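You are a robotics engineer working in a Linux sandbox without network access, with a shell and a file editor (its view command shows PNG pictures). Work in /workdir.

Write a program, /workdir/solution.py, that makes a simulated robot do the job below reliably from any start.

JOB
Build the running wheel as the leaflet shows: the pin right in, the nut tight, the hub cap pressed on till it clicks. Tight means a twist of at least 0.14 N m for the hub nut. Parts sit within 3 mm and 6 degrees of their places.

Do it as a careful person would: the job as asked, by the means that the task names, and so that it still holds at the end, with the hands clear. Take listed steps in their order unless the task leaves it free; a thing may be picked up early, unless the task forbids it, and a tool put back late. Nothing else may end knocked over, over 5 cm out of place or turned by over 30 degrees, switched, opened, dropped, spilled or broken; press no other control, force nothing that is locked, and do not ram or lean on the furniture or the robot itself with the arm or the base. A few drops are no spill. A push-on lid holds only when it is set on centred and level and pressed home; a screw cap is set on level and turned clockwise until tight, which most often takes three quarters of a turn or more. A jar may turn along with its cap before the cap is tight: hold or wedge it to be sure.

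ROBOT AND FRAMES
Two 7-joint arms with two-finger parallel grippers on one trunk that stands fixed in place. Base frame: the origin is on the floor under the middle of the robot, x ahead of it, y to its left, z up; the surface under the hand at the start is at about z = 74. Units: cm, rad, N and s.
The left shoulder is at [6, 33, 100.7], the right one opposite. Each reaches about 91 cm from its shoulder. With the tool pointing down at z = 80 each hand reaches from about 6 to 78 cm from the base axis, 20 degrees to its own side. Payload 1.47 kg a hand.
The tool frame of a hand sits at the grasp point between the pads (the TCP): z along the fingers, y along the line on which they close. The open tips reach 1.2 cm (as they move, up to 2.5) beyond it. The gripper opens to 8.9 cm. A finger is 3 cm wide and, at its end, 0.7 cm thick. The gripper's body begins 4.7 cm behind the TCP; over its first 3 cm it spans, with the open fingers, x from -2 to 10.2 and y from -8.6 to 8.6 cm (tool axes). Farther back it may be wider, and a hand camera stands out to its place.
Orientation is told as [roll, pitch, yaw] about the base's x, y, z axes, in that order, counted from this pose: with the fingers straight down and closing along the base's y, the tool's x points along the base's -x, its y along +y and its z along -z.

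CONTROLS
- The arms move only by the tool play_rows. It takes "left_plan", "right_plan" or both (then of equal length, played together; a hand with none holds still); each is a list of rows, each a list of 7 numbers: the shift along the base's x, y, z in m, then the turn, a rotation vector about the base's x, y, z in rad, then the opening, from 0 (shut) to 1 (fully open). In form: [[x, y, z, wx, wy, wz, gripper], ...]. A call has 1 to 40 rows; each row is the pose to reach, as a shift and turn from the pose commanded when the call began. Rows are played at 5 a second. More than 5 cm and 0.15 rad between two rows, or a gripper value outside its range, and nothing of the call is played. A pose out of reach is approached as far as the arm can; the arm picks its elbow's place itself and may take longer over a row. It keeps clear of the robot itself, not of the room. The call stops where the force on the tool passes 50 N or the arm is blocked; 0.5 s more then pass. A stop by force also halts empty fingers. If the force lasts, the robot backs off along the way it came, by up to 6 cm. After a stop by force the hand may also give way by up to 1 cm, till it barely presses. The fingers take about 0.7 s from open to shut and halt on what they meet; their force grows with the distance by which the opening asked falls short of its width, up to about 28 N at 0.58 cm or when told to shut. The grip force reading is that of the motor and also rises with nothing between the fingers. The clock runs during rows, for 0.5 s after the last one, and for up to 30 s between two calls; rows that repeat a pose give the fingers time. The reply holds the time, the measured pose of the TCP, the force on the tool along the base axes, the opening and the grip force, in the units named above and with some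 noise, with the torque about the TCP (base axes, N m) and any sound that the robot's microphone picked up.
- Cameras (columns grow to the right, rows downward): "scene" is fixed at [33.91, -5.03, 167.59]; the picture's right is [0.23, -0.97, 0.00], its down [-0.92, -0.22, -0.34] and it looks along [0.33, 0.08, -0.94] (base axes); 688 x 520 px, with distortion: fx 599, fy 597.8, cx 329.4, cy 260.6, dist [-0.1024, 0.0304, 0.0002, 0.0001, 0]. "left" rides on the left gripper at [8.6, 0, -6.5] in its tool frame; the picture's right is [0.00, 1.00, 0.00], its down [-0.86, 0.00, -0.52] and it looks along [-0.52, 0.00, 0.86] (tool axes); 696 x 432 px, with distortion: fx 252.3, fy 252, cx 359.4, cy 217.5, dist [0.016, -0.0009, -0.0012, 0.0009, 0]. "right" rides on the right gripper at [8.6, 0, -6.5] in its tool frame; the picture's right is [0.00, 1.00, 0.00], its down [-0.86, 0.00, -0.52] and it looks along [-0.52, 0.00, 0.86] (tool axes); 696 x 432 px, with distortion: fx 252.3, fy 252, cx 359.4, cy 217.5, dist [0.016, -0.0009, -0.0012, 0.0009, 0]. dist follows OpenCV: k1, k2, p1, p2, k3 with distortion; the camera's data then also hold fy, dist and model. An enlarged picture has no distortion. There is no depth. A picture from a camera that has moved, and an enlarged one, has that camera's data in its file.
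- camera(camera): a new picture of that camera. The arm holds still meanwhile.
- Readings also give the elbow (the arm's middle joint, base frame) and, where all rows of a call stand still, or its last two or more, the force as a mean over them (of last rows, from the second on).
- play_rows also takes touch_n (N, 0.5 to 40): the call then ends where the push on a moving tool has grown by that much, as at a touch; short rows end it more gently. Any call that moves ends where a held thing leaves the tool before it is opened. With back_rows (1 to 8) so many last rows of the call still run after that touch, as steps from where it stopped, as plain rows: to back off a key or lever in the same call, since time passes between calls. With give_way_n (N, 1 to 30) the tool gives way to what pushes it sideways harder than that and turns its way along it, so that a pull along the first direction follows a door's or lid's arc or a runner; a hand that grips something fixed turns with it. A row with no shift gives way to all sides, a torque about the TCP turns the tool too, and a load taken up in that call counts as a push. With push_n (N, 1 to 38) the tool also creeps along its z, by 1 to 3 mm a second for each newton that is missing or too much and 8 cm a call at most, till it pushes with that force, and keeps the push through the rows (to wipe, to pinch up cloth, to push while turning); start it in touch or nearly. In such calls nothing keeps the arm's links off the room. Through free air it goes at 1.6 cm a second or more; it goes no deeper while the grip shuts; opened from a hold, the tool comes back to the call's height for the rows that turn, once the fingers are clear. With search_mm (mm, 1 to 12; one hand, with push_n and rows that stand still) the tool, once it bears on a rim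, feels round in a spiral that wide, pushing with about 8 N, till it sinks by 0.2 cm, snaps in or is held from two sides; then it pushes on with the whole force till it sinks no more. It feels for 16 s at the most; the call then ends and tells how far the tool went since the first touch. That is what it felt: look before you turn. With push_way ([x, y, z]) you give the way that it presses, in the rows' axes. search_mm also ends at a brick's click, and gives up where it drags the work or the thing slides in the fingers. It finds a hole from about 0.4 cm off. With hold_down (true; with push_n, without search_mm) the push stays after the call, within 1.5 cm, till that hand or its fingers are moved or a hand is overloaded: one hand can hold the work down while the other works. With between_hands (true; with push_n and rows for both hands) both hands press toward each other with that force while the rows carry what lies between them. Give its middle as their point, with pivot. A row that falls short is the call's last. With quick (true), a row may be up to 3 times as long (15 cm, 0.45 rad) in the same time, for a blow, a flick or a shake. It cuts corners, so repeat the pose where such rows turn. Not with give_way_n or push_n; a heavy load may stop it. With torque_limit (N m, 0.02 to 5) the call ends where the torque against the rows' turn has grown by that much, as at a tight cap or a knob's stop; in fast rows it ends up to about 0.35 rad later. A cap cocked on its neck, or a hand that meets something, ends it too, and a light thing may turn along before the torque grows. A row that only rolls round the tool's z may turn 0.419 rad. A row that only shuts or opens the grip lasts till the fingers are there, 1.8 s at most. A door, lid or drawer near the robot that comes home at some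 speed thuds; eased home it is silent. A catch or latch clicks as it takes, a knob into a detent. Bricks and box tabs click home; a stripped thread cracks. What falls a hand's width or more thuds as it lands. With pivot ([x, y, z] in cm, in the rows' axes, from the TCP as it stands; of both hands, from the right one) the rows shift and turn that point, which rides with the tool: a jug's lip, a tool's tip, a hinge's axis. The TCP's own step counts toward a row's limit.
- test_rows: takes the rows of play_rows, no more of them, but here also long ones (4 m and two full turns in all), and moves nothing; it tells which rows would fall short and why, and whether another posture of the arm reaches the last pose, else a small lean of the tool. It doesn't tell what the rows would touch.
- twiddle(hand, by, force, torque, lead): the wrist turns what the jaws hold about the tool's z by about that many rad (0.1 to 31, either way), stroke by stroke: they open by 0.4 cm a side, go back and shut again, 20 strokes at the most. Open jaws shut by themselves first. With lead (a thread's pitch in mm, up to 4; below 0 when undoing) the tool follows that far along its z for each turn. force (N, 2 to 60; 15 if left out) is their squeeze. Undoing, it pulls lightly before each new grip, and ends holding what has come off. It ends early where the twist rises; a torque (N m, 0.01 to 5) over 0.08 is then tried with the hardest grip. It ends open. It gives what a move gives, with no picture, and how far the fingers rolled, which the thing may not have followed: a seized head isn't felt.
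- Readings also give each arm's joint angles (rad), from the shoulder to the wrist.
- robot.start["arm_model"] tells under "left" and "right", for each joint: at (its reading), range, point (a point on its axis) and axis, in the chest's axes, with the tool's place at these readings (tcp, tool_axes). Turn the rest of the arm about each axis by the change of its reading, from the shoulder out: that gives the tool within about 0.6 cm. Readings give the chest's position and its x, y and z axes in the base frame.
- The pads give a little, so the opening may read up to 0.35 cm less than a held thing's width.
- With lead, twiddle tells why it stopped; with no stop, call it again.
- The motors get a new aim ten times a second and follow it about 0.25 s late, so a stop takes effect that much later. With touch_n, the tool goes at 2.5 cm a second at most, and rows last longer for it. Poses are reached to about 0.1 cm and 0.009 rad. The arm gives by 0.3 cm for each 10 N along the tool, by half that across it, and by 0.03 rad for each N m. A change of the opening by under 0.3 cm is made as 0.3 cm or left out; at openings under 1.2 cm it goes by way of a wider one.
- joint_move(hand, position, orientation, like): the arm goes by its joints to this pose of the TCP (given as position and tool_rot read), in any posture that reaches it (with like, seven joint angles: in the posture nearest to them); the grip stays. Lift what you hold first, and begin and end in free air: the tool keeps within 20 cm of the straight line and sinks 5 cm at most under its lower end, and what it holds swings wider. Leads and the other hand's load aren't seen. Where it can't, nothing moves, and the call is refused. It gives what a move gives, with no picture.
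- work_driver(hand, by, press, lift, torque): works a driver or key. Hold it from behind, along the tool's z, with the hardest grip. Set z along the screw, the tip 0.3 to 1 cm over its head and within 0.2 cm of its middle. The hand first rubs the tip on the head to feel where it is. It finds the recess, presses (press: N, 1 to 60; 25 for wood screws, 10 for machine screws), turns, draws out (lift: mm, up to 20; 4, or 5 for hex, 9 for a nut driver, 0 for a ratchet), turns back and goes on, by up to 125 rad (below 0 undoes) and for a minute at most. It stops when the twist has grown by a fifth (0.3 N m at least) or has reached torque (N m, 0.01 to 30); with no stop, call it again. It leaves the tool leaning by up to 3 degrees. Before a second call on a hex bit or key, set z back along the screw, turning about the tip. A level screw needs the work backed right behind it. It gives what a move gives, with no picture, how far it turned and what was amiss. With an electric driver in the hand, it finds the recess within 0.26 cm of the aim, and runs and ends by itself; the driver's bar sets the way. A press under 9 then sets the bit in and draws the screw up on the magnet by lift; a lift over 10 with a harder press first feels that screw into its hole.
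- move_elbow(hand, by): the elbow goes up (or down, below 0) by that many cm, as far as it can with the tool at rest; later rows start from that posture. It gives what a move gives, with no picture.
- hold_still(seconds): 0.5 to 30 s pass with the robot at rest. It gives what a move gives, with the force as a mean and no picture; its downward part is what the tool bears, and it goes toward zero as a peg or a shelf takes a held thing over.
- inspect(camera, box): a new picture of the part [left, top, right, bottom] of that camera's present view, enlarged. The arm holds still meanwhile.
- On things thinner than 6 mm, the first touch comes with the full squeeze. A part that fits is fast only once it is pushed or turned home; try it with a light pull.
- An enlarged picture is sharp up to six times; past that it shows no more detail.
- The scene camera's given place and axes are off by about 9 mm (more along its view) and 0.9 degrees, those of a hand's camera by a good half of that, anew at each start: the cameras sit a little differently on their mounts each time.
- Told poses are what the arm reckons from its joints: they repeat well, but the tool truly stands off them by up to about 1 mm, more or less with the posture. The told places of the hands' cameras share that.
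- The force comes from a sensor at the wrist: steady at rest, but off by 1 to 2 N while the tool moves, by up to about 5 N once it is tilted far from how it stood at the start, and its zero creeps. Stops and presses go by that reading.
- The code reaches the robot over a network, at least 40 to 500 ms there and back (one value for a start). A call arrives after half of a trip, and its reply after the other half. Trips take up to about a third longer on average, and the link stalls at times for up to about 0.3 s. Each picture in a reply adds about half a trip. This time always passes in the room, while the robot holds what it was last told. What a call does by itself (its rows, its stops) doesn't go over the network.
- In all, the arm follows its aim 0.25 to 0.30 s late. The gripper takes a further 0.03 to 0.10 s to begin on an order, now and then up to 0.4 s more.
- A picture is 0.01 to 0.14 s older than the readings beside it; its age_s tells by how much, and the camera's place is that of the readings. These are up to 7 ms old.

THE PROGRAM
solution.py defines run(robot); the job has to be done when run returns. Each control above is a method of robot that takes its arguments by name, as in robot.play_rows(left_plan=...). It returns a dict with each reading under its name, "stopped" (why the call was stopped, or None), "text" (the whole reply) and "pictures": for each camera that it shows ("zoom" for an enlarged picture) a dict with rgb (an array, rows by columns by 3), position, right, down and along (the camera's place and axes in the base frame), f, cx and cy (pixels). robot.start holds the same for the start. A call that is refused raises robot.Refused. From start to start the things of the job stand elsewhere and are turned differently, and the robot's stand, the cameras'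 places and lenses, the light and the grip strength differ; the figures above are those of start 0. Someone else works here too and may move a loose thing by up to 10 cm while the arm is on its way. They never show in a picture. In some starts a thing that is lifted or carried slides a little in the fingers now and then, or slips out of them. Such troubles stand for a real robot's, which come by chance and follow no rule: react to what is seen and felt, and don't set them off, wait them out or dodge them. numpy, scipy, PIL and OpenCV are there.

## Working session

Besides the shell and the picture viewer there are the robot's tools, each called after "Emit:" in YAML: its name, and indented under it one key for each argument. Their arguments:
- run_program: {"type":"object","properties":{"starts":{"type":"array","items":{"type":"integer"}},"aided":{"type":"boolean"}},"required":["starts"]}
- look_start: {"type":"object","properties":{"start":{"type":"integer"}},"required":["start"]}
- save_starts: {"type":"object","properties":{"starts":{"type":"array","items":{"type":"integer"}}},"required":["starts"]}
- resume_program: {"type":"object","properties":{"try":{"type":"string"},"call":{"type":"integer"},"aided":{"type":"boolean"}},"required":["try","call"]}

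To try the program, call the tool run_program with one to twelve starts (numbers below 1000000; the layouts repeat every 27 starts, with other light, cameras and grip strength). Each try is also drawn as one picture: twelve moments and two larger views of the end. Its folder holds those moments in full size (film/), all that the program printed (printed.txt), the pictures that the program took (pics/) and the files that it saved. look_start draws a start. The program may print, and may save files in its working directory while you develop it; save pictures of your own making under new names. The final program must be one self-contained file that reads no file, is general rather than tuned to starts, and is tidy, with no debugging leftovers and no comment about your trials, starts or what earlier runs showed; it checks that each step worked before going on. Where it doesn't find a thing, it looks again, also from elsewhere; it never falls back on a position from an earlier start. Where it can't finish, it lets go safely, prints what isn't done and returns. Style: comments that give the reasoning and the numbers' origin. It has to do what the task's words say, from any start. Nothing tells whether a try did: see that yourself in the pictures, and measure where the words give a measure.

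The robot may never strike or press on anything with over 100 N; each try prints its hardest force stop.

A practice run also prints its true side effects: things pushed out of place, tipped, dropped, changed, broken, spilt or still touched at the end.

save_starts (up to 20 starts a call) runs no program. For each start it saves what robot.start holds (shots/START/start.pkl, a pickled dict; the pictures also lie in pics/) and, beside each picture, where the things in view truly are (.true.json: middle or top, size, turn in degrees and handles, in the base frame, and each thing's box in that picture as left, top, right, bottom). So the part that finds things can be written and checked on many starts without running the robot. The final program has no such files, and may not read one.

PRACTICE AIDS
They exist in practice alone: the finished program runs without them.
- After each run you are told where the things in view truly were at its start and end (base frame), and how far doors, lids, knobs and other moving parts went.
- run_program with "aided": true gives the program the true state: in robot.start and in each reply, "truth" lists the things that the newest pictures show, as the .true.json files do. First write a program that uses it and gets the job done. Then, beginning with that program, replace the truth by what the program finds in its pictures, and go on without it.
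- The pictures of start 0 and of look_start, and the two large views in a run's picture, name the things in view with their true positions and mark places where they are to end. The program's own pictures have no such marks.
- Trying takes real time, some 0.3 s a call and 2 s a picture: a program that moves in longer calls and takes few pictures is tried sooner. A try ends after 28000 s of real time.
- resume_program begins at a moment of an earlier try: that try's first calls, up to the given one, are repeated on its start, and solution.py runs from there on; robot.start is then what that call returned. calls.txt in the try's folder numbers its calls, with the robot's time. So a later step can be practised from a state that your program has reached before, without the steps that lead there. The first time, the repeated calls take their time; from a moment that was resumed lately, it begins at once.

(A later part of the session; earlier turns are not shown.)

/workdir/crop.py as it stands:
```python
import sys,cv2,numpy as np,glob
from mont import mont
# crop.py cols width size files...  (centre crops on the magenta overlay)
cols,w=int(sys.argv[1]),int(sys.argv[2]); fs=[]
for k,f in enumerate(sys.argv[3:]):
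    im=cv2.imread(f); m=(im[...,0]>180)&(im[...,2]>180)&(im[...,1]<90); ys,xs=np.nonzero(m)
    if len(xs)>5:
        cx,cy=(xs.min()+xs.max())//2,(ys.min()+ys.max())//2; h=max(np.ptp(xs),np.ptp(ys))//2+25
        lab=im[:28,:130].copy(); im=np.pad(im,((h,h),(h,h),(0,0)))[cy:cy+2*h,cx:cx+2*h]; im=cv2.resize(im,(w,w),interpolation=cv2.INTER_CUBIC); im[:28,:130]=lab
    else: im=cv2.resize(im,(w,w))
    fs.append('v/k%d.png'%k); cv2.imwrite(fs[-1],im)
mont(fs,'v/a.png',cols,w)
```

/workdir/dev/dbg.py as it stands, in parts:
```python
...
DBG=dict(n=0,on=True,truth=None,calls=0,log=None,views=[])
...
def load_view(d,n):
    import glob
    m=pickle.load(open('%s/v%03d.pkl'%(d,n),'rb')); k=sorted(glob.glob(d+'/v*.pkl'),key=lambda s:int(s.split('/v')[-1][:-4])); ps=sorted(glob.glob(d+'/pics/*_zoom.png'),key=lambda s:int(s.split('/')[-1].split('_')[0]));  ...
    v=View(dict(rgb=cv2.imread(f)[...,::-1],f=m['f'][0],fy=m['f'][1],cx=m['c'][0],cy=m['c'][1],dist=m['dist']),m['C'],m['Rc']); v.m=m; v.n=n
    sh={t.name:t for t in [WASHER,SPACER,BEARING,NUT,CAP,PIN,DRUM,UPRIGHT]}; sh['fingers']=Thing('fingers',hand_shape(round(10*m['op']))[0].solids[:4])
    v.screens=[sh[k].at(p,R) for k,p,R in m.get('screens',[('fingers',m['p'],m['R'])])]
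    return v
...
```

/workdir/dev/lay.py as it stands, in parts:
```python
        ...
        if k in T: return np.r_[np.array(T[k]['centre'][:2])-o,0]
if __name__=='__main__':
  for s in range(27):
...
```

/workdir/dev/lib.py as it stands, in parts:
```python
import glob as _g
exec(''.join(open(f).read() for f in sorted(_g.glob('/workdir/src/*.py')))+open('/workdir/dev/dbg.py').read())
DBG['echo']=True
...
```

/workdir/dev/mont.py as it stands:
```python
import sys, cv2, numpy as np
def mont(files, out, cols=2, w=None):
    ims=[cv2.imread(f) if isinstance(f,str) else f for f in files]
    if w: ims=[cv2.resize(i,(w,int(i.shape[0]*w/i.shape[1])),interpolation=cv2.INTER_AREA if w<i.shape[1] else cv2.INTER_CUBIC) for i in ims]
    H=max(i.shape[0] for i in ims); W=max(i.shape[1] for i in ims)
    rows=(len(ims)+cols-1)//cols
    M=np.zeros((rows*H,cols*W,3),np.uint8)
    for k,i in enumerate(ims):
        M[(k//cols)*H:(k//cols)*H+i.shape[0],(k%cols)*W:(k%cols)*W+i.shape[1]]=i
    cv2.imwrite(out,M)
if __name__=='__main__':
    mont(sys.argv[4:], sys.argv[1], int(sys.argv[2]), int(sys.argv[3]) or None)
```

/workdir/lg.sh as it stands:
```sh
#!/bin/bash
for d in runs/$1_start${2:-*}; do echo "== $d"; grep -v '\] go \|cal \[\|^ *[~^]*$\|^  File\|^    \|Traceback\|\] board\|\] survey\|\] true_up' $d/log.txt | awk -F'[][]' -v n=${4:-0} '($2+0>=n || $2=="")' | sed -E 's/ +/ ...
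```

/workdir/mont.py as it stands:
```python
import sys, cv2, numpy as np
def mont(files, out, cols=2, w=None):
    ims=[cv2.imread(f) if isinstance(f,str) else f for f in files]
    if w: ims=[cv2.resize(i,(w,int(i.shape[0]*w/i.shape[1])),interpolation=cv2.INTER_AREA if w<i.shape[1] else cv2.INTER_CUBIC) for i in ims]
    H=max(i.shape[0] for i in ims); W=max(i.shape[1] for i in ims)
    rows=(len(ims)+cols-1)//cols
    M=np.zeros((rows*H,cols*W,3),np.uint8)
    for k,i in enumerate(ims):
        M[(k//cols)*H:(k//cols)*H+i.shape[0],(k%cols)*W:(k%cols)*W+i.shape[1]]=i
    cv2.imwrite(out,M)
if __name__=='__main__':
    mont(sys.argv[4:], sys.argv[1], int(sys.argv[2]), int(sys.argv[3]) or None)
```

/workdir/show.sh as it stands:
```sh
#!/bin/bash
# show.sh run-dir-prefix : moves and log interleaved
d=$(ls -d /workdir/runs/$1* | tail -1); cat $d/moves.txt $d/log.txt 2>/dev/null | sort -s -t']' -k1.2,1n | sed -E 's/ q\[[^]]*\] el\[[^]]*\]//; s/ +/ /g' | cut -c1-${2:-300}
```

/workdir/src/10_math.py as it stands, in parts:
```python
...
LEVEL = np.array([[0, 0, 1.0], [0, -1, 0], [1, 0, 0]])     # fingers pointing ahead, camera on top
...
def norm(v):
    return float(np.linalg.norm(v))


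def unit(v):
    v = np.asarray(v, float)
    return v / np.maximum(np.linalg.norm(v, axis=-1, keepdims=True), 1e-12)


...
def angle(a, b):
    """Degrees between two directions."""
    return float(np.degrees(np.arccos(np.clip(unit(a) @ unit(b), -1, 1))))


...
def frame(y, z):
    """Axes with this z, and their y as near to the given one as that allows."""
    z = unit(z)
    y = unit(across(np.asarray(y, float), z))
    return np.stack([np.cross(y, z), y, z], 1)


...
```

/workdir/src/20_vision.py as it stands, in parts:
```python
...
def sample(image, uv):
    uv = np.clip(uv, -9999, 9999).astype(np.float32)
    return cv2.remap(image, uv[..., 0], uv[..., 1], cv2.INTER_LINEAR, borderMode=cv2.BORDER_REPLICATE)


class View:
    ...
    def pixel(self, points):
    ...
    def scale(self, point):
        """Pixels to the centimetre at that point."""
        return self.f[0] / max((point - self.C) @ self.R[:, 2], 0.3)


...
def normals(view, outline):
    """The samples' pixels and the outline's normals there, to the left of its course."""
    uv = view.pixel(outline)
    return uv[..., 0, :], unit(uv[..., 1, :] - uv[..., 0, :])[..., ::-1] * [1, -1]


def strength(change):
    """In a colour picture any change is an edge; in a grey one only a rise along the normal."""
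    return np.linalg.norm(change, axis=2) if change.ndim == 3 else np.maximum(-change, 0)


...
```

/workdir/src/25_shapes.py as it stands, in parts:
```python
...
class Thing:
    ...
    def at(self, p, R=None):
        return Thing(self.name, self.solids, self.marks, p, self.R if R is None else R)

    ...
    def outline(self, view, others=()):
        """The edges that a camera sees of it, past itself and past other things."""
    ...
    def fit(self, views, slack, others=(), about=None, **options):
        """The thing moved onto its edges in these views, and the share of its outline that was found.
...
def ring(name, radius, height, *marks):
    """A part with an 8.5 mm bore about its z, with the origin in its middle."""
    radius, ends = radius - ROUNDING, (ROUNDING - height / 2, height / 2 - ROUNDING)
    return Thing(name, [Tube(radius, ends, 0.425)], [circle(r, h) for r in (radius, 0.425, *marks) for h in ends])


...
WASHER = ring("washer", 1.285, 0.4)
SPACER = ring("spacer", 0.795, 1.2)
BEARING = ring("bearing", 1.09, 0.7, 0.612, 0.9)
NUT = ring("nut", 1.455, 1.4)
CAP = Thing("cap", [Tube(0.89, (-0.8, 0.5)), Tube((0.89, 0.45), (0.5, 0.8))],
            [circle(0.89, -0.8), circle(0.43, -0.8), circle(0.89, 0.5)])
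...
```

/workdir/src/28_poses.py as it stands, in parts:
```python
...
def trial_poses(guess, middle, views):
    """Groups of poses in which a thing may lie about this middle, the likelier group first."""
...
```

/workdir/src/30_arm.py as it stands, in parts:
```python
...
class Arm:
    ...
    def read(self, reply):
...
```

```bash
cd /workdir; ./show.sh 034_start41 330 | awk -F'[][]' '($2+0>=256 && $2+0<=272)||($2+0>=312 && $2+0<=330)' | grep -v "^chest" | sed -E 's/ T\[[^]]*\]//; s/Lp.*LF\[[^]]*\]//; s/stopped in.*/STOP/' | cut -c1-170; rm -f v/a.png; python3 mont.py v/a.png 3 520 runs/034_start42/f407.jpg runs/034_start41/f221.jpg runs/034_start41/f224.jpg runs/034_start41/f281.jpg runs/034_start41/f284.jpg runs/034_start41/f288.jpg; ls runs/034_start41/f2[12678]*
```

```text
[256] 369.2 r p[42.95 -5. 76.84] z[ 0.09 0. -1. ] y[-0.03 1. 0. ] op 2.80 F[-0.1 0.3 -0.3] 
[257] 370.0 r p[43.03 -5.13 76.74] z[ 0.09 0. -1. ] y[-0.03 1. 0. ] op 2.80 F[-0.3 0.1 -0.5] 
[258] 371.3 r p[43.02 -5.11 76.69] z[ 0.09 0. -1. ] y[-0.03 1. 0. ] op 1.60 F[0.02 0.45 0.35] 
[259] 372.5 r p[42.97 -5.18 78.2 ] z[ 0.09 0. -1. ] y[-0.03 1. 0. ] op 1.60 F[-0.6 0. -0.2] 
[260] 373.9 r p[43.02 -5.16 84.74] z[ 0.09 0. -1. ] y[-0.03 1. 0. ] op 1.60 F[0. 0. 0.] 
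[261] 375.0 r p[43.02 -5.19 84.67] z[ 0.09 0. -1. ] y[-0.03 1. 0. ] op 1.60 F[-0.11 0.08 -0.2 ] 
[262] load spacer [0.03 0.01 1.95] moved [0. 0.01 0.04] turned [-0.02 1.75 -0.12] share 0.84 op 1.60 n 1
[262] go right [41.18 -4.93 83.78] 0 2.00
[262] refused it found no way there; nothing moved
[262] go right [41.18 -4.93 83.78] 1 2.00
[263] 377.2 r p[38.96 -5.19 92.7 ] z[ 0.09 0. -1. ] y[-0.03 1. 0. ] op 1.60 F[-0.4 0.1 -0.2] 
[263] refused it found no way there; nothing moved
[263] go right [41.18 -4.93 83.78] 1 2.00
[264] 380.3 r p[39.44 -7.61 91.76] z[-0. 0.34 -0.94] y[ 1. 0. -0.] op 0.00 F[-0.4 0.7 0. ] heard: thud | stopped (right hand): the held thing left the tool; the commanded
[264] go right [41.54 -3.96 83.72] 0 2.00
[265] 385.6 r p[41.52 -3.94 83.64] z[ 0.59 -0.49 -0.64] y[-0.64 -0.77 -0. ] op 0.00 F[-0.3 0.6 -0.3] 
[266] 386.6 r p[41.6 -3.93 77.98] z[ 0.59 -0.49 -0.64] y[-0.64 -0.76 -0. ] op 0.00 F[0. 0.7 0.4] 
[267] 388.4 r p[41.49 -4.01 76.73] z[ 0.58 -0.5 -0.64] y[-0.64 -0.77 0.01] op 0.00 F[-0.1 0.1 -0.3] 
[268] 390.1 r p[41.48 -4.02 76.8 ] z[ 0.58 -0.5 -0.64] y[-0.64 -0.77 0.01] op 1.20 F[ 0. -0.05 0.79] 
[269] 391.5 r p[41.41 -4.09 83.68] z[ 0.58 -0.5 -0.64] y[-0.64 -0.76 0.01] op 1.20 F[-0.2 0.3 -0.2] 
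[269] go right [ 36.08 -10.15 87.74] 0 2.00
[270] 395.4 r p[ 36.01 -10.16 87.72] z[ 0.39 0.31 -0.87] y[ 0.61 -0.79 -0. ] op 1.20 F[-0.1 -0.2 -0.3] 
[271] 396.5 r p[ 36.04 -10.15 87.75] z[ 0.39 0.31 -0.87] y[ 0.61 -0.79 -0. ] op 1.20 F[ 0.01 0.12 -0.47] 
[272] go right [41.82 -5.76 90.27] 0 2.00
[312] load spacer [0.77 0.02 1.94] moved [0.01 0.02 0.03] turned [ 0. -1.4 0.03] share 0.92 op 1.60 n 1
[312] go right [40.7 -4.92 83.78] 0 2.00
[313] 457.1 r p[40.68 -4.91 83.75] z[ 0.77 -0. -0.64] y[-0. -1. 0.] op 1.60 F[-0.3 0.3 -0.7] 
[314] 458.3 r p[40.7 -4.89 77.93] z[ 0.77 -0. -0.64] y[-0. -1. 0.] op 1.60 F[-0.3 0.6 -0.7] 
[315] 459.9 r p[40.78 -4.97 76.82] z[ 0.77 -0. -0.64] y[-0. -1. 0.] op 1.60 F[-0.8 0.3 -0.5] 
[316] 461.8 r p[40.74 -4.96 76.84] z[ 0.77 -0. -0.64] y[-0. -1. -0.] op 2.77 F[-0.57 0.33 -0.44] 
[317] 463.4 r p[40.73 -5.02 83.86] z[ 0.76 -0. -0.64] y[-0. -1. 0.] op 2.77 F[-0.2 -0.1 -0.3] 
[317] go right [ 36.2 -10.14 88.4 ] 0 2.00
[318] 467.2 r p[ 36.19 -10.1 88.38] z[ 0.39 0.3 -0.87] y[ 0.61 -0.79 -0. ] op 2.77 F[-0.2 -0.1 -0.4] 
[319] 468.3 r p[ 36.19 -10.09 88.4 ] z[ 0.39 0.3 -0.87] y[ 0.61 -0.79 0. ] op 2.77 F[-0.27 -0.08 -0.52] 
[320] go right [39.31 -5.89 90.26] 0 2.00
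[321] 470.3 r p[39.35 -5.9 90.3 ] z[-0. -0. -1.] y[ 0.63 -0.77 0. ] op 2.77 F[0. 0.4 0. ] 
[322] 471.4 r p[39.32 -5.91 90.22] z[-0. -0. -1.] y[ 0.63 -0.77 0. ] op 2.77 F[ 0.08 0.16 -0.1 ] 
[323] examine spacer [40.08 -5.08 74.75] tilt 0.1 yaw -0.0 share 0.88 err [ 0.18 -0.18 0.15] (true tilt 0 yaw 19.0)
[323] grip spacer z [-0. 0. -1.] y [ 0.34 -0.94 -0. ] depth 0.50 gap 1.40
[324] 473.2 r p[39.3 -5.91 90.25] z[ 0. -0. -1.] y[ 0.63 -0.77 0. ] op 3.08 F[ 0.1 0.13 -0.09] 
[324] go right [40.08 -5.08 83.62] 0 2.00
[325] 474.4 r p[40.09 -5.08 83.61] z[ 0. 0. -1.] y[ 0.34 -0.94 0. ] op 3.08 F[-0.1 -0.1 -0.1] 
[326] 475.5 r p[40.08 -5.09 83.63] z[ 0. 0. -1.] y[ 0.34 -0.94 0. ] op 3.08 F[-0.27 -0.03 -0.19] 
[327] above spacer [39.98 -5.06 74.6 ] tilt 0.0 yaw -0.0 share 0.74 err [ 0.08 -0.16 0. ] (true tilt 0 yaw 19.0)
[328] 476.7 r p[39.95 -5.06 80.1 ] z[ 0. 0. -1.] y[ 0.34 -0.94 0. ] op 3.08 F[ 0. 0. -0.2] 
[329] 478.8 r p[40.01 -5.06 76.65] z[ 0. -0. -1.] y[ 0.34 -0.94 0. ] op 3.08 F[ 0.1 0.1 -0.4] 
[330] 480.0 r p[40. -5.05 76.69] z[ 0. 0. -1.] y[ 0.34 -0.94 0. ] op 1.51 F[-0.57 0.03 0.23] 
runs/034_start41/f215.jpg
runs/034_start41/f221.jpg
runs/034_start41/f224.jpg
runs/034_start41/f228.jpg
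runs/034_start41/f262.jpg
runs/034_start41/f272.jpg
runs/034_start41/f275.jpg
runs/034_start41/f281.jpg
runs/034_start41/f284.jpg
runs/034_start41/f288.jpg
```

View /workdir/v/a.png

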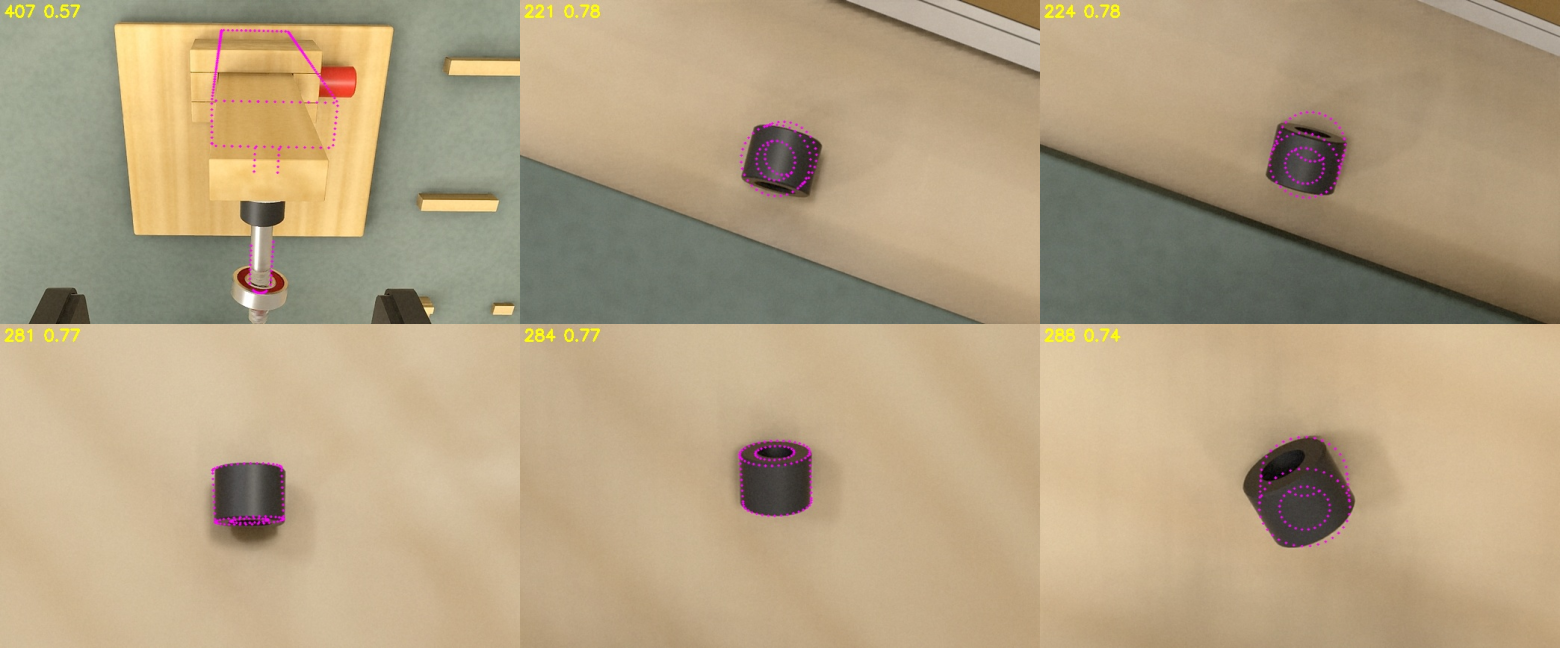

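```bash
cd /workdir
cat dev/lib.py; cat > dev/t5.py <<'E'
import sys,re,glob,pickle
sys.path.insert(0,'/workdir/dev')
from lib import *
from multiprocessing import Pool
SH={t.name:t for t in [WASHER,SPACER,BEARING,NUT,CAP]}
def cases():
    for d in sorted(glob.glob('/workdir/runs/0[23]*_start*')):
        try: L=open(d+'/log.txt').read()
        except: continue
        vs=sorted(int(f.split('/v')[-1][:-4]) for f in glob.glob(d+'/v*.pkl'))
        for m in re.finditer(r'\[(\d+)\] examine (\w+) \[([^\]]*)\].*share ([\d.]+) err \[([^\]]*)\] \(true tilt (\d+)',L):
            n=int(m[1]); e=np.array(m[5].split(),float)
            if m[2] in SH and norm(e)<0.6 and n in vs: yield d,vs[vs.index(n)-1],n,m[2],np.array(m[3].split(),float),int(m[6])
def contrast(th,views):
    s=0
    for view in views:
        o=th.outline(view); uv,n=normals(view,o); px=view.pixel(o); L=np.linalg.norm(px[:,1]-px[:,0],axis=1)/0.01/view.scale(th.p)
        s+=(strength(sample(view.tones,(uv-1.5*n)[:,None])-sample(view.tones,(uv+1.5*n)[:,None]))[:,0]*L).sum()
    return s
def one(c):
    d,a,b,name,p,tilt=c; views=[load_view(d,a),load_view(d,b)]; out=[]
    for k,g in enumerate(trial_poses(SH[name],p,views)):
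        for t in g:
            th,sh=t.fit(views,[1,1,1]+[.3 if k==0 else 12]*3,[],sweep=[.8]*3)
            out.append((k,angle(th.R[:,2],Z),sh,contrast(th,views),len(th.outline(views[0]))))
    return c,out
if __name__=='__main__':
    C=list(cases()); print(len(C))
    R=Pool(8).map(one,C); pickle.dump(R,open('/tmp/t5.pkl','wb'))
E
nproc; time python3 dev/t5.py
```

```text
import glob as _g
exec(''.join(open(f).read() for f in sorted(_g.glob('/workdir/src/*.py')))+open('/workdir/dev/dbg.py').read())
DBG['echo']=True
from mont import mont
class Fake(Arm):
    def __init__(s,vs,side): s.vs=list(vs); s.side=side; s.camera_at,s.camera_axes=CAMERA_AT,CAMERA_AXES
    def enlarge(s,box): return s.vs.pop(0)
def dataset(st):
    d='runs/020_start%d'%st; arms={}; DBG['echo']=False
    for side,ns in (('right',(4,5)),('left',(7,8))):
        arms[side]=a=Fake([load_view(d,n) for n in ns],side); a.calibrate()
    DBG['echo']=True
    meta,T=pickle.load(open(d+'/meta.pkl','rb')); out=[]
    for n,name,t in meta:
        v=load_view(d,n); v.C,v.R=arms[v.m['side']].eye(v.m['p'],v.m['R']); out.append((v,name,t))
    return out,T
exec(open('/workdir/dev/e5.py').read())
def offline(path):
    class Rb: Refused=KeyError
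    r=Rb(); r.start=pickle.load(open('/workdir/shots/0/start.pkl','rb')); b=restore(r,path); DBG['rob']=None
    for a in b.left,b.right: put(a,*b.rest_pose(a)); a.opening=a.grip
    return b
def put(a,p,R): a.p,a.R=np.array(p,float),R; a.q=a.posture(a.p,R)
2
75
real	2m35.940s
user	4m36.530s
sys	0m22.222s
```

```bash
cd /workdir; cat > dev/t6.py <<'E'
import pickle,numpy as np
R=pickle.load(open('/tmp/t5.pkl','rb'))
for c,out in R:
    d,a,b,name,p,tilt=c
    def good(t): return abs(t-tilt)<10 or (name!='cap' and abs(180-t-tilt)<10)
    G=[o for o in out if good(o[1])]; B=[o for o in out if not good(o[1])]
    g=max(G,key=lambda o:o[3]) if G else (0,)*5; w=max(B,key=lambda o:o[3]) if B else (0,)*5; ws=max(B,key=lambda o:o[2]) if B else (0,)*5
    if name in('spacer','cap') or w[3]>.8*g[3]: print(d[-11:],b,name,tilt,'good sh %.2f c %.0f | wrong c %.0f (k%d t%.0f sh %.2f) ratio %.2f | wrong-share %.2f'%(max([o[2] for o in G]+[0]),g[3],w[3],w[0],w[1],w[2],w[3]/(g[3]+1e-9),ws[2]))
E
python3 dev/t6.py
```

```text
022_start27 48 washer 0 good sh 0.72 c 1215 | wrong c 1189 (k1 t12 sh 0.70) ratio 0.98 | wrong-share 0.70
022_start27 55 spacer 0 good sh 0.89 c 472 | wrong c 445 (k1 t19 sh 0.67) ratio 0.94 | wrong-share 0.79
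022_start27 62 bearing 0 good sh 0.88 c 1937 | wrong c 1687 (k1 t13 sh 0.74) ratio 0.87 | wrong-share 0.74
022_start27 76 nut 0 good sh 0.63 c 816 | wrong c 716 (k1 t14 sh 0.66) ratio 0.88 | wrong-share 0.66
022_start27 85 nut 0 good sh 0.64 c 839 | wrong c 745 (k1 t14 sh 0.68) ratio 0.89 | wrong-share 0.68
022_start27 91 cap 0 good sh 0.99 c 433 | wrong c 441 (k0 t180 sh 0.71) ratio 1.02 | wrong-share 0.75
022_start32 48 washer 0 good sh 0.69 c 1167 | wrong c 1107 (k1 t12 sh 0.67) ratio 0.95 | wrong-share 0.67
022_start32 54 spacer 0 good sh 0.93 c 492 | wrong c 483 (k1 t10 sh 0.80) ratio 0.98 | wrong-share 0.80
022_start32 60 bearing 0 good sh 0.94 c 2035 | wrong c 1885 (k1 t12 sh 0.80) ratio 0.93 | wrong-share 0.80
022_start32 74 nut 0 good sh 0.60 c 830 | wrong c 757 (k1 t14 sh 0.65) ratio 0.91 | wrong-share 0.65
022_start32 83 nut 0 good sh 0.63 c 864 | wrong c 744 (k1 t14 sh 0.67) ratio 0.86 | wrong-share 0.67
022_start32 89 cap 180 good sh 0.98 c 477 | wrong c 446 (k1 t169 sh 0.76) ratio 0.93 | wrong-share 0.97
022_start42 48 washer 0 good sh 0.24 c 318 | wrong c 330 (k1 t16 sh 0.28) ratio 1.04 | wrong-share 0.40
022_start42 55 spacer 90 good sh 0.54 c 138 | wrong c 149 (k1 t19 sh 0.62) ratio 1.08 | wrong-share 0.62
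022_start42 62 bearing 0 good sh 0.39 c 279 | wrong c 355 (k1 t19 sh 0.44) ratio 1.27 | wrong-share 0.52
022_start42 76 nut 0 good sh 0.53 c 180 | wrong c 251 (k1 t18 sh 0.63) ratio 1.40 | wrong-share 0.64
022_start42 91 nut 0 good sh 0.62 c 849 | wrong c 827 (k1 t11 sh 0.67) ratio 0.97 | wrong-share 0.67
022_start42 109 nut 0 good sh 0.53 c 126 | wrong c 144 (k1 t16 sh 0.50) ratio 1.14 | wrong-share 0.62
022_start42 134 nut 0 good sh 0.56 c 658 | wrong c 778 (k1 t12 sh 0.61) ratio 1.18 | wrong-share 0.61
022_start53 55 spacer 0 good sh 0.52 c 203 | wrong c 225 (k1 t21 sh 0.53) ratio 1.11 | wrong-share 0.64
022_start53 61 bearing 0 good sh 0.50 c 201 | wrong c 273 (k1 t16 sh 0.49) ratio 1.36 | wrong-share 0.57
022_start53 75 nut 20 good sh 0.59 c 272 | wrong c 234 (k0 t0 sh 0.48) ratio 0.86 | wrong-share 0.54
022_start53 84 nut 20 good sh 0.62 c 267 | wrong c 276 (k1 t91 sh 0.62) ratio 1.03 | wrong-share 0.62
022_start53 96 nut 20 good sh 0.49 c 119 | wrong c 126 (k1 t89 sh 0.44) ratio 1.06 | wrong-share 0.55
022_start53 126 nut 20 good sh 0.64 c 262 | wrong c 279 (k1 t91 sh 0.63) ratio 1.07 | wrong-share 0.63
024_start27 35 spacer 0 good sh 0.90 c 470 | wrong c 460 (k1 t18 sh 0.72) ratio 0.98 | wrong-share 0.80
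/024_start4 35 spacer 0 good sh 0.87 c 481 | wrong c 470 (k1 t10 sh 0.87) ratio 0.98 | wrong-share 0.87
/025_start4 35 spacer 0 good sh 0.88 c 444 | wrong c 440 (k1 t10 sh 0.80) ratio 0.99 | wrong-share 0.80
/026_start4 35 spacer 0 good sh 0.89 c 462 | wrong c 455 (k1 t10 sh 0.82) ratio 0.98 | wrong-share 0.83
027_start32 167 washer 0 good sh 0.72 c 1097 | wrong c 1063 (k1 t11 sh 0.63) ratio 0.97 | wrong-share 0.66
027_start32 208 spacer 0 good sh 0.91 c 517 | wrong c 376 (k1 t14 sh 0.78) ratio 0.73 | wrong-share 0.78
027_start32 234 spacer 0 good sh 0.85 c 448 | wrong c 353 (k1 t12 sh 0.79) ratio 0.79 | wrong-share 0.79
027_start32 277 bearing 0 good sh 0.94 c 2007 | wrong c 1729 (k1 t13 sh 0.78) ratio 0.86 | wrong-share 0.78
/027_start4 35 spacer 0 good sh 0.88 c 467 | wrong c 466 (k1 t10 sh 0.83) ratio 1.00 | wrong-share 0.84
/027_start4 158 washer 0 good sh 0.69 c 1157 | wrong c 1057 (k1 t12 sh 0.60) ratio 0.91 | wrong-share 0.64
/027_start4 225 spacer 0 good sh 0.87 c 533 | wrong c 402 (k1 t19 sh 0.78) ratio 0.75 | wrong-share 0.78
/028_start4 225 spacer 0 good sh 0.89 c 551 | wrong c 406 (k1 t20 sh 0.74) ratio 0.74 | wrong-share 0.74
/029_start4 225 spacer 0 good sh 0.88 c 512 | wrong c 359 (k1 t15 sh 0.74) ratio 0.70 | wrong-share 0.74
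/029_start4 269 bearing 0 good sh 0.90 c 2103 | wrong c 1847 (k1 t11 sh 0.73) ratio 0.88 | wrong-share 0.74
/033_start4 225 spacer 0 good sh 0.86 c 530 | wrong c 388 (k1 t19 sh 0.71) ratio 0.73 | wrong-share 0.76
/033_start4 267 bearing 0 good sh 0.88 c 1995 | wrong c 1850 (k1 t13 sh 0.73) ratio 0.93 | wrong-share 0.73
034_start27 41 spacer 0 good sh 0.89 c 467 | wrong c 503 (k1 t11 sh 0.85) ratio 1.08 | wrong-share 0.85
034_start32 159 washer 0 good sh 0.73 c 1167 | wrong c 1065 (k1 t14 sh 0.68) ratio 0.91 | wrong-share 0.69
034_start32 201 spacer 0 good sh 0.95 c 489 | wrong c 505 (k1 t10 sh 0.76) ratio 1.03 | wrong-share 0.77
034_start32 242 bearing 0 good sh 0.90 c 1940 | wrong c 1814 (k1 t11 sh 0.74) ratio 0.93 | wrong-share 0.74
034_start32 386 bearing 0 good sh 0.85 c 2149 | wrong c 1912 (k1 t14 sh 0.70) ratio 0.89 | wrong-share 0.74
034_start32 434 washer 0 good sh 0.70 c 1109 | wrong c 1079 (k1 t13 sh 0.68) ratio 0.97 | wrong-share 0.68
034_start32 488 nut 0 good sh 0.61 c 801 | wrong c 705 (k1 t14 sh 0.66) ratio 0.88 | wrong-share 0.66
034_start41 183 washer 0 good sh 0.61 c 968 | wrong c 882 (k1 t14 sh 0.56) ratio 0.91 | wrong-share 0.57
034_start41 224 spacer 90 good sh 0.75 c 467 | wrong c 246 (k1 t19 sh 0.70) ratio 0.53 | wrong-share 0.76
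034_start41 249 spacer 90 good sh 0.90 c 508 | wrong c 257 (k1 t18 sh 0.76) ratio 0.51 | wrong-share 0.76
034_start41 284 spacer 90 good sh 0.78 c 491 | wrong c 268 (k1 t18 sh 0.75) ratio 0.55 | wrong-share 0.78
034_start41 299 spacer 90 good sh 0.86 c 661 | wrong c 312 (k1 t17 sh 0.69) ratio 0.47 | wrong-share 0.78
034_start41 323 spacer 0 good sh 0.88 c 557 | wrong c 429 (k1 t17 sh 0.76) ratio 0.77 | wrong-share 0.82
034_start41 363 bearing 0 good sh 0.91 c 1827 | wrong c 1556 (k1 t14 sh 0.73) ratio 0.85 | wrong-share 0.76
034_start41 511 bearing 0 good sh 0.81 c 1806 | wrong c 1802 (k1 t12 sh 0.74) ratio 1.00 | wrong-share 0.74
034_start41 558 washer 0 good sh 0.62 c 1030 | wrong c 918 (k1 t12 sh 0.55) ratio 0.89 | wrong-share 0.57
034_start41 615 nut 0 good sh 0.60 c 616 | wrong c 735 (k1 t11 sh 0.62) ratio 1.19 | wrong-share 0.74
034_start42 190 washer 0 good sh 0.64 c 1111 | wrong c 1041 (k1 t13 sh 0.58) ratio 0.94 | wrong-share 0.58
034_start42 235 spacer 90 good sh 0.87 c 567 | wrong c 312 (k1 t19 sh 0.68) ratio 0.55 | wrong-share 0.74
034_start42 263 spacer 180 good sh 0.83 c 558 | wrong c 453 (k1 t16 sh 0.73) ratio 0.81 | wrong-share 0.73
034_start42 326 bearing 0 good sh 0.84 c 1754 | wrong c 1606 (k1 t13 sh 0.74) ratio 0.92 | wrong-share 0.76
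034_start53 150 washer 0 good sh 0.70 c 1110 | wrong c 1068 (k1 t13 sh 0.67) ratio 0.96 | wrong-share 0.69
034_start53 190 spacer 0 good sh 0.92 c 764 | wrong c 714 (k1 t11 sh 0.75) ratio 0.93 | wrong-share 0.75
034_start53 215 spacer 0 good sh 0.90 c 699 | wrong c 504 (k1 t17 sh 0.76) ratio 0.72 | wrong-share 0.76
034_start53 255 bearing 0 good sh 0.97 c 1866 | wrong c 1611 (k1 t13 sh 0.80) ratio 0.86 | wrong-share 0.80
/034_start7 135 washer 0 good sh 0.73 c 1252 | wrong c 1151 (k1 t12 sh 0.65) ratio 0.92 | wrong-share 0.65
/034_start7 174 spacer 0 good sh 0.86 c 597 | wrong c 582 (k1 t11 sh 0.81) ratio 0.97 | wrong-share 0.81
/034_start7 198 spacer 0 good sh 0.82 c 612 | wrong c 462 (k1 t19 sh 0.78) ratio 0.76 | wrong-share 0.78
/034_start7 238 bearing 0 good sh 0.93 c 1900 | wrong c 1788 (k1 t10 sh 0.75) ratio 0.94 | wrong-share 0.75
/034_start7 420 bearing 0 good sh 0.95 c 2098 | wrong c 1901 (k1 t11 sh 0.73) ratio 0.91 | wrong-share 0.73
/034_start7 470 washer 0 good sh 0.71 c 1190 | wrong c 1105 (k1 t11 sh 0.62) ratio 0.93 | wrong-share 0.62
/034_start7 509 nut 0 good sh 0.61 c 822 | wrong c 748 (k1 t13 sh 0.64) ratio 0.91 | wrong-share 0.64
/034_start7 562 cap 0 good sh 0.95 c 312 | wrong c 320 (k0 t180 sh 0.72) ratio 1.03 | wrong-share 0.75
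```

```bash
cd /workdir; cat > dev/t6.py <<'E'
import pickle,numpy as np,itertools
R=[r for r in pickle.load(open('/tmp/t5.pkl','rb')) if not r[0][0].endswith(('022_start42','022_start53'))]
for bonus,c0,al in itertools.product((.1,.15),(0.2,.35,.5),(.5,1)):
    marg=[]
    for c,out in R:
        d,a,b,name,p,tilt=c
        def good(t): return abs(t-tilt)<7 or (name!='cap' and abs(180-t-tilt)<7)
        f=lambda o:(o[2]+bonus*(o[0]==0)-c0)*o[3]**al
        marg.append((round(max([f(o) for o in out if not good(o[1])]+[0])/max([f(o) for o in out if good(o[1])]+[1e-3]),2),name,d[-11:],b))
    print(bonus,c0,al,sorted(marg)[::-1][:4])
E
python3 dev/t6.py
```

```text
0.1 0.2 0.5 [(np.float64(1.15), 'nut', '034_start41', 615), (np.float64(0.98), 'spacer', '027_start32', 234), (np.float64(0.97), 'bearing', '034_start41', 511), (np.float64(0.93), 'spacer', '/024_start4', 35)]
0.1 0.2 1 [(np.float64(1.23), 'nut', '034_start41', 615), (np.float64(1.09), 'spacer', '027_start32', 234), (np.float64(1.01), 'bearing', '034_start41', 511), (np.float64(1.0), 'spacer', '/024_start4', 35)]
0.1 0.35 0.5 [(np.float64(1.19), 'nut', '034_start41', 615), (np.float64(0.95), 'bearing', '034_start41', 511), (np.float64(0.94), 'spacer', '027_start32', 234), (np.float64(0.9), 'spacer', '/024_start4', 35)]
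0.1 0.35 1 [(np.float64(1.27), 'nut', '034_start41', 615), (np.float64(1.05), 'spacer', '027_start32', 234), (np.float64(0.99), 'bearing', '034_start41', 511), (np.float64(0.97), 'spacer', '/024_start4', 35)]
0.1 0.5 0.5 [(np.float64(1.28), 'nut', '034_start41', 615), (np.float64(0.91), 'bearing', '034_start41', 511), (np.float64(0.88), 'spacer', '027_start32', 234), (np.float64(0.85), 'spacer', '/024_start4', 35)]
0.1 0.5 1 [(np.float64(1.37), 'nut', '034_start41', 615), (np.float64(0.99), 'spacer', '027_start32', 234), (np.float64(0.95), 'bearing', '034_start41', 511), (np.float64(0.91), 'spacer', '/024_start4', 35)]
0.15 0.2 0.5 [(np.float64(1.05), 'nut', '034_start41', 615), (np.float64(0.92), 'spacer', '027_start32', 234), (np.float64(0.9), 'bearing', '034_start41', 511), (np.float64(0.88), 'spacer', '/024_start4', 35)]
0.15 0.2 1 [(np.float64(1.12), 'nut', '034_start41', 615), (np.float64(1.02), 'spacer', '027_start32', 234), (np.float64(0.94), 'spacer', '/024_start4', 35), (np.float64(0.94), 'bearing', '034_start41', 511)]
0.15 0.35 0.5 [(np.float64(1.04), 'nut', '034_start41', 615), (np.float64(0.87), 'spacer', '027_start32', 234), (np.float64(0.86), 'bearing', '034_start41', 511), (np.float64(0.83), 'spacer', '/024_start4', 35)]
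0.15 0.35 1 [(np.float64(1.11), 'nut', '034_start41', 615), (np.float64(0.97), 'spacer', '027_start32', 234), (np.float64(0.9), 'spacer', '/024_start4', 35), (np.float64(0.9), 'bearing', '034_start41', 511)]
0.15 0.5 0.5 [(np.float64(1.02), 'nut', '034_start41', 615), (np.float64(0.91), 'spacer', '034_start41', 224), (np.float64(0.8), 'spacer', '034_start41', 284), (np.float64(0.8), 'bearing', '034_start41', 511)]
0.15 0.5 1 [(np.float64(1.09), 'nut', '034_start41', 615), (np.float64(0.89), 'spacer', '027_start32', 234), (np.float64(0.83), 'bearing', '034_start41', 511), (np.float64(0.82), 'spacer', '/024_start4', 35)]
```

```bash
cd /workdir; rm -f v/a.png; ls runs/034_start41/f6[0-4]*; python3 crop.py 4 400 runs/034_start41/f612.jpg runs/034_start41/f615.jpg runs/034_start41/f619.jpg runs/034_start7/f509.jpg runs/034_start7/f513.jpg runs/034_start41/f183.jpg runs/034_start41/f558.jpg runs/034_start32/f438.jpg; grep "nut" runs/034_start41/log.txt | head -5 | cut -c1-170
```

```text
runs/034_start41/f606.jpg
runs/034_start41/f612.jpg
runs/034_start41/f615.jpg
runs/034_start41/f619.jpg
runs/034_start41/f627.jpg
runs/034_start41/f633.jpg
runs/034_start41/f636.jpg
[22] survey drum(67,32) foot(68,9) upright(57,-4) pin(47,-15) nut(63,-23) washer(71,-12) washer(71,-19) bearing(64,-12) bearing(64,-19) cap(53,-24) spacer(79,-6)
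[615] examine nut [ 63.44 -23.46  76.11] tilt 14.4 yaw -162.6 share 0.73 err [ 0.14 -0.26  0.51] (true tilt 0 yaw 179.0)
[615] grip nut z [ 0.24  0.07 -0.97] y [ 0.97 -0.02  0.24] depth 0.37 gap 1.40
[619] above nut [ 63.52 -23.17  76.1 ] tilt 14.4 yaw -162.3 share 0.70 err [0.22 0.03 0.5 ] (true tilt 0 yaw 179.0)
[627] load nut [-0.03  0.01  2.14] moved [0.   0.01 0.01] turned [-0.09  1.45  0.  ] share 0.74 op 3.00 n 8[ WARN:0@0.072] global loadsave.cpp:275 findDecoder imread_('runs/034_start7/f513.jpg'): can't open/read file: check file path/integrity
Traceback (most recent call last):
  File "/workdir/crop.py", line 6, in <module>
    im=cv2.imread(f); m=(im[...,0]>180)&(im[...,2]>180)&(im[...,1]<90); ys,xs=np.nonzero(m)
                         ~~^^^^^^^
TypeError: 'NoneType' object is not subscriptable
```

View /workdir/v/a.png

```text
The path /workdir/v/a.png does not exist. Please provide a valid path.
```

```bash
cd /workdir; rm -f v/a.png; python3 crop.py 4 400 runs/034_start41/f612.jpg runs/034_start41/f615.jpg runs/034_start41/f619.jpg runs/034_start41/f627.jpg runs/034_start7/f509.jpg runs/034_start41/f183.jpg runs/034_start41/f558.jpg runs/034_start32/f438.jpg
```

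```text
(no output)
```

View /workdir/v/a.png

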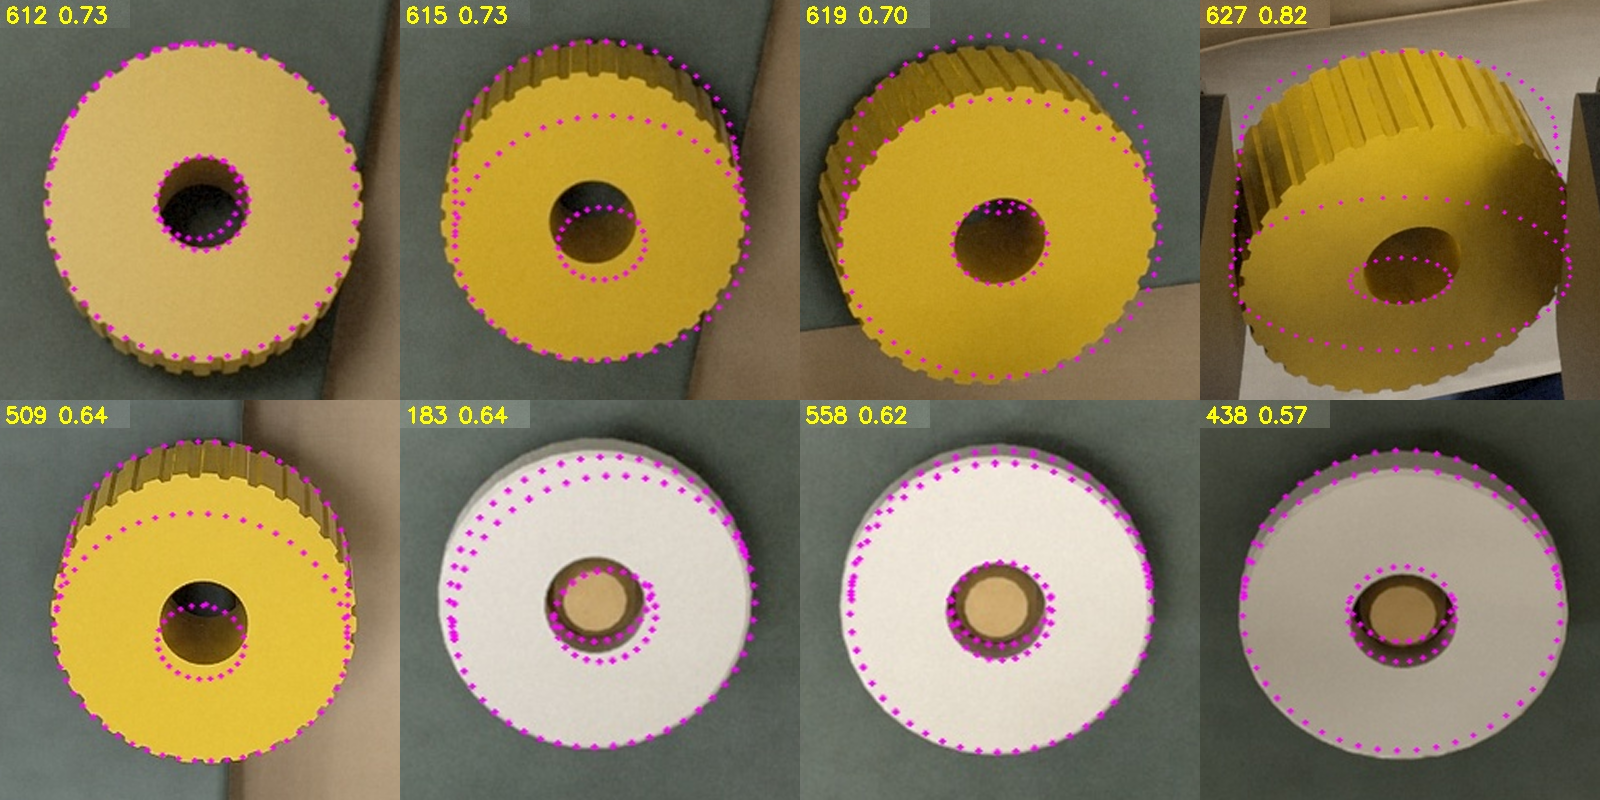

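```bash
cd /workdir; python3 - <<'E'
import json,glob
for s in (0,27,32,1001):
    T=json.load(open(sorted(glob.glob('shots/%d/pics/*scene*.true.json'%s))[0]))
    T=T if isinstance(T,list) else T.get('things',T)
    print(s,[(t['name'].split()[-1],t['size'],t['centre'][2]) for t in T if any(k in t['name'] for k in('washer','spacer','bearing','nut','cap'))])
E
cat > dev/t7.py <<'E'
import sys,re,glob,pickle
sys.path.insert(0,'/workdir/dev')
from lib import *
R=pickle.load(open('/tmp/t5.pkl','rb'))
DBG['echo']=False
for name,r0,h,marks in (('washer',1.285,.4,()),('nut',1.455,1.4,())):
  C=[c for c,o in R if c[3]==name and c[0][14:17]>='027' and c[5]==0][:7]
  for dr,dh in ((0,0),(.025,0),(.045,.06),(.065,.06),(.025,-.2)):
    th0=ring(name,r0+dr,h+dh); o=[]
    for d,a,b,_,p,t in C:
        views=[load_view(d,a),load_view(d,b)]
        th,sh=th0.at(p).fit(views,[1,1,1,.3,.3,.3],[],sweep=[.8]*3); o.append((sh,th.p[2]))
    print(name,dr,dh,np.array(o).T.round(2).tolist())
E
python3 dev/t7.py
```

```text
0 [('washer', [2.6, 2.5, 0.4], 75.9), ('washer', [2.6, 2.5, 0.4], 75.9), ('spacer', [1.6, 1.5, 1.2], 75.5), ('bearing', [2.2, 2.2, 0.7], 76.0), ('bearing', [2.2, 2.2, 0.7], 76.0), ('nut', [2.9, 2.9, 1.4], 75.6), ('cap', [1.8, 1.8, 1.6], 75.7)]
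27 [('washer', [2.6, 2.5, 0.4], 75.9), ('washer', [2.6, 2.5, 0.4], 75.9), ('spacer', [1.6, 1.5, 1.2], 75.5), ('bearing', [2.2, 2.2, 0.7], 76.0), ('bearing', [2.2, 2.2, 0.7], 76.0), ('nut', [2.9, 2.9, 1.4], 75.6), ('cap', [1.8, 1.8, 1.6], 75.7)]
32 [('washer', [2.6, 2.5, 0.4], 75.9), ('washer', [2.6, 2.5, 0.4], 75.9), ('spacer', [1.6, 1.5, 1.2], 75.5), ('bearing', [2.2, 2.2, 0.7], 76.0), ('bearing', [2.2, 2.2, 0.7], 76.0), ('nut', [2.9, 2.9, 1.4], 75.6), ('cap', [1.8, 1.8, 1.6], 74.8)]
1001 [('washer', [2.6, 2.5, 0.4], 75.9), ('washer', [2.6, 2.5, 0.4], 75.9), ('spacer', [1.6, 1.5, 1.2], 75.5), ('bearing', [2.2, 2.2, 0.7], 76.0), ('bearing', [2.2, 2.2, 0.7], 76.0), ('nut', [2.9, 2.9, 1.4], 75.6), ('cap', [1.8, 1.8, 1.6], 74.8)]
washer 0 0 [[0.72, 0.69, 0.71, 0.7, 0.58, 0.6, 0.61], [76.01, 75.95, 76.04, 76.05, 75.99, 75.99, 75.99]]
washer 0.025 0 [[0.95, 0.91, 0.94, 0.94, 0.76, 0.73, 0.77], [75.94, 75.86, 75.96, 75.96, 75.99, 75.97, 75.94]]
washer 0.045 0.06 [[0.97, 0.96, 0.97, 0.98, 0.78, 0.71, 0.77], [75.89, 75.8, 75.9, 75.9, 75.91, 75.92, 75.9]]
washer 0.065 0.06 [[0.88, 0.84, 0.86, 0.84, 0.65, 0.64, 0.67], [75.89, 75.77, 75.95, 75.85, 75.92, 75.93, 75.91]]
washer 0.025 -0.2 [[0.96, 0.95, 0.98, 0.97, 0.76, 0.7, 0.8], [76.06, 75.97, 76.08, 76.08, 76.11, 76.05, 76.05]]
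nut 0 0 [[0.61, 0.6, 0.6], [75.69, 75.76, 75.59]]
nut 0.025 0 [[0.79, 0.67, 0.79], [75.7, 75.74, 75.59]]
nut 0.045 0.06 [[0.91, 0.68, 0.9], [75.67, 75.71, 75.58]]
nut 0.065 0.06 [[0.84, 0.68, 0.86], [75.65, 75.71, 75.55]]
nut 0.025 -0.2 [[0.74, 0.64, 0.75], [75.78, 75.79, 75.67]]
```

```bash
cd /workdir; cat > dev/t7.py <<'E'
import sys,re,glob,pickle
sys.path.insert(0,'/workdir/dev')
from lib import *
R=pickle.load(open('/tmp/t5.pkl','rb'))
DBG['echo']=False
for name,r0,h,marks in (('spacer',.795,1.2,()),('bearing',1.09,.7,(.612,.9))):
  C=[c for c,o in R if c[3]==name and c[0][14:17]>='034' and c[5]==0][:7]
  for dr,dh in ((0,0),(.02,.03),(.035,.06)):
    th0=ring(name,r0+dr,h+dh,*marks); o=[]
    for d,a,b,_,p,t in C:
        views=[load_view(d,a),load_view(d,b)]
        th,sh=th0.at(p).fit(views,[1,1,1,.3,.3,.3],[],sweep=[.8]*3); o.append((sh,th.p[2]))
    print(name,dr,dh,np.array(o).T.round(2).tolist())
S={'washer':ring('washer',1.33,.46),'nut':ring('nut',1.5,1.46),'spacer':ring('spacer',.83,1.26),'bearing':ring('bearing',1.13,.76,.612,.9)}
for d in sorted(glob.glob('runs/034*')):
    for m in re.finditer(r'\[(\d+)\] load (\w+) \[([^\]]*)\].*share ([\d.]+)',open(d+'/log.txt').read()):
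        if m[2] not in S: continue
        v=load_view(d,int(m[1])); p,Rt=v.m['p'],v.m['R']; old=[t for t in v.screens if t.name==m[2]][0]
        if Rt[2,2]>-.9: continue
        th=S[m[2]].at(p+Rt@np.array(m[3].split(),float),old.R); ray=unit(th.p-v.C); ax=frame(Rt[:,1],ray)
        f,sh=th.fit([v],[.1,.1,.6,1,4,.3],axes=ax,sweep=[0,0,.6])
        print(d[-7:],m[1],m[2],m[4],'-> %.2f'%sh,(f.p-th.p)@ax)
E
python3 dev/t7.py
```

```text
spacer 0 0 [[0.89, 0.95, 0.88, 0.92, 0.9, 0.86, 0.82], [75.51, 75.63, 74.75, 75.42, 74.62, 75.47, 74.61]]
spacer 0.02 0.03 [[0.94, 0.93, 0.9, 0.94, 0.89, 0.92, 0.84], [75.51, 75.6, 74.73, 75.37, 74.57, 75.45, 74.56]]
spacer 0.035 0.06 [[0.92, 0.86, 0.84, 0.89, 0.88, 0.89, 0.84], [75.5, 75.57, 74.7, 75.33, 74.54, 75.43, 74.53]]
bearing 0 0 [[0.9, 0.85, 0.91, 0.75, 0.84, 0.97, 0.93], [76.06, 76.04, 76.08, 76.41, 76.1, 76.08, 76.0]]
bearing 0.02 0.03 [[0.91, 0.89, 0.91, 0.87, 0.87, 0.95, 0.93], [76.04, 76.02, 76.05, 76.09, 76.08, 76.04, 75.96]]
bearing 0.035 0.06 [[0.83, 0.84, 0.84, 0.82, 0.83, 0.89, 0.88], [76.02, 76.0, 76.05, 76.08, 76.08, 76.07, 75.96]]
start27 54 spacer 0.93 -> 0.93 [-0.    0.    0.48]
start32 172 washer 0.81 -> 0.75 [0.02 0.01 0.26]
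start32 213 spacer 0.94 -> 0.96 [ 0.01 -0.    0.4 ]
start32 255 bearing 0.86 -> 0.84 [ 0.01 -0.    0.52]
start32 397 bearing 0.85 -> 0.83 [ 0.01 -0.    0.46]
start32 445 washer 0.84 -> 0.90 [0.02 0.01 0.27]
start32 501 nut 0.67 -> 0.71 [ 0.01 -0.    0.32]
start41 196 washer 0.82 -> 0.87 [0.02 0.01 0.24]
start41 237 spacer 0.90 -> 0.80 [0.01 0.   0.21]
start41 262 spacer 0.84 -> 0.90 [0.01 0.01 0.38]
start41 312 spacer 0.92 -> 0.93 [-0.   -0.    0.39]
start41 334 spacer 0.85 -> 0.94 [0.02 0.   0.31]
start41 375 bearing 0.84 -> 0.82 [0.02 0.01 0.33]
start41 524 bearing 0.85 -> 0.79 [0.01 0.   0.46]
start41 571 washer 0.84 -> 0.86 [0.02 0.   0.18]
start41 627 nut 0.74 -> 0.75 [-0.01 -0.    0.7 ]
start42 202 washer 0.79 -> 0.78 [ 0.02 -0.    0.19]
start42 249 spacer 0.78 -> 0.64 [0.01 0.03 0.28]
start42 297 spacer 0.84 -> 0.87 [0.   0.   0.45]
start42 338 bearing 0.67 -> 0.62 [ 0.02 -0.04  0.44]
start53 161 washer 0.75 -> 0.83 [0.02 0.   0.29]
start53 203 spacer 0.87 -> 0.89 [ 0.   -0.01  0.31]
start53 227 spacer 1.00 -> 0.97 [ 0.   -0.    0.53]
start53 268 bearing 0.67 -> 0.74 [-0.    0.01  0.37]
_start7 146 washer 0.83 -> 0.86 [0.02 0.   0.22]
_start7 186 spacer 0.79 -> 0.83 [ 0.12 -0.01  0.19]
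_start7 209 spacer 0.85 -> 0.95 [0.02 0.   0.33]
_start7 249 bearing 0.86 -> 0.81 [0.02 0.01 0.42]
_start7 433 bearing 0.85 -> 0.82 [0.01 0.   0.45]
_start7 481 washer 0.84 -> 0.89 [0.02 0.   0.2 ]
_start7 521 nut 0.72 -> 0.69 [0.01 0.   0.25]
```

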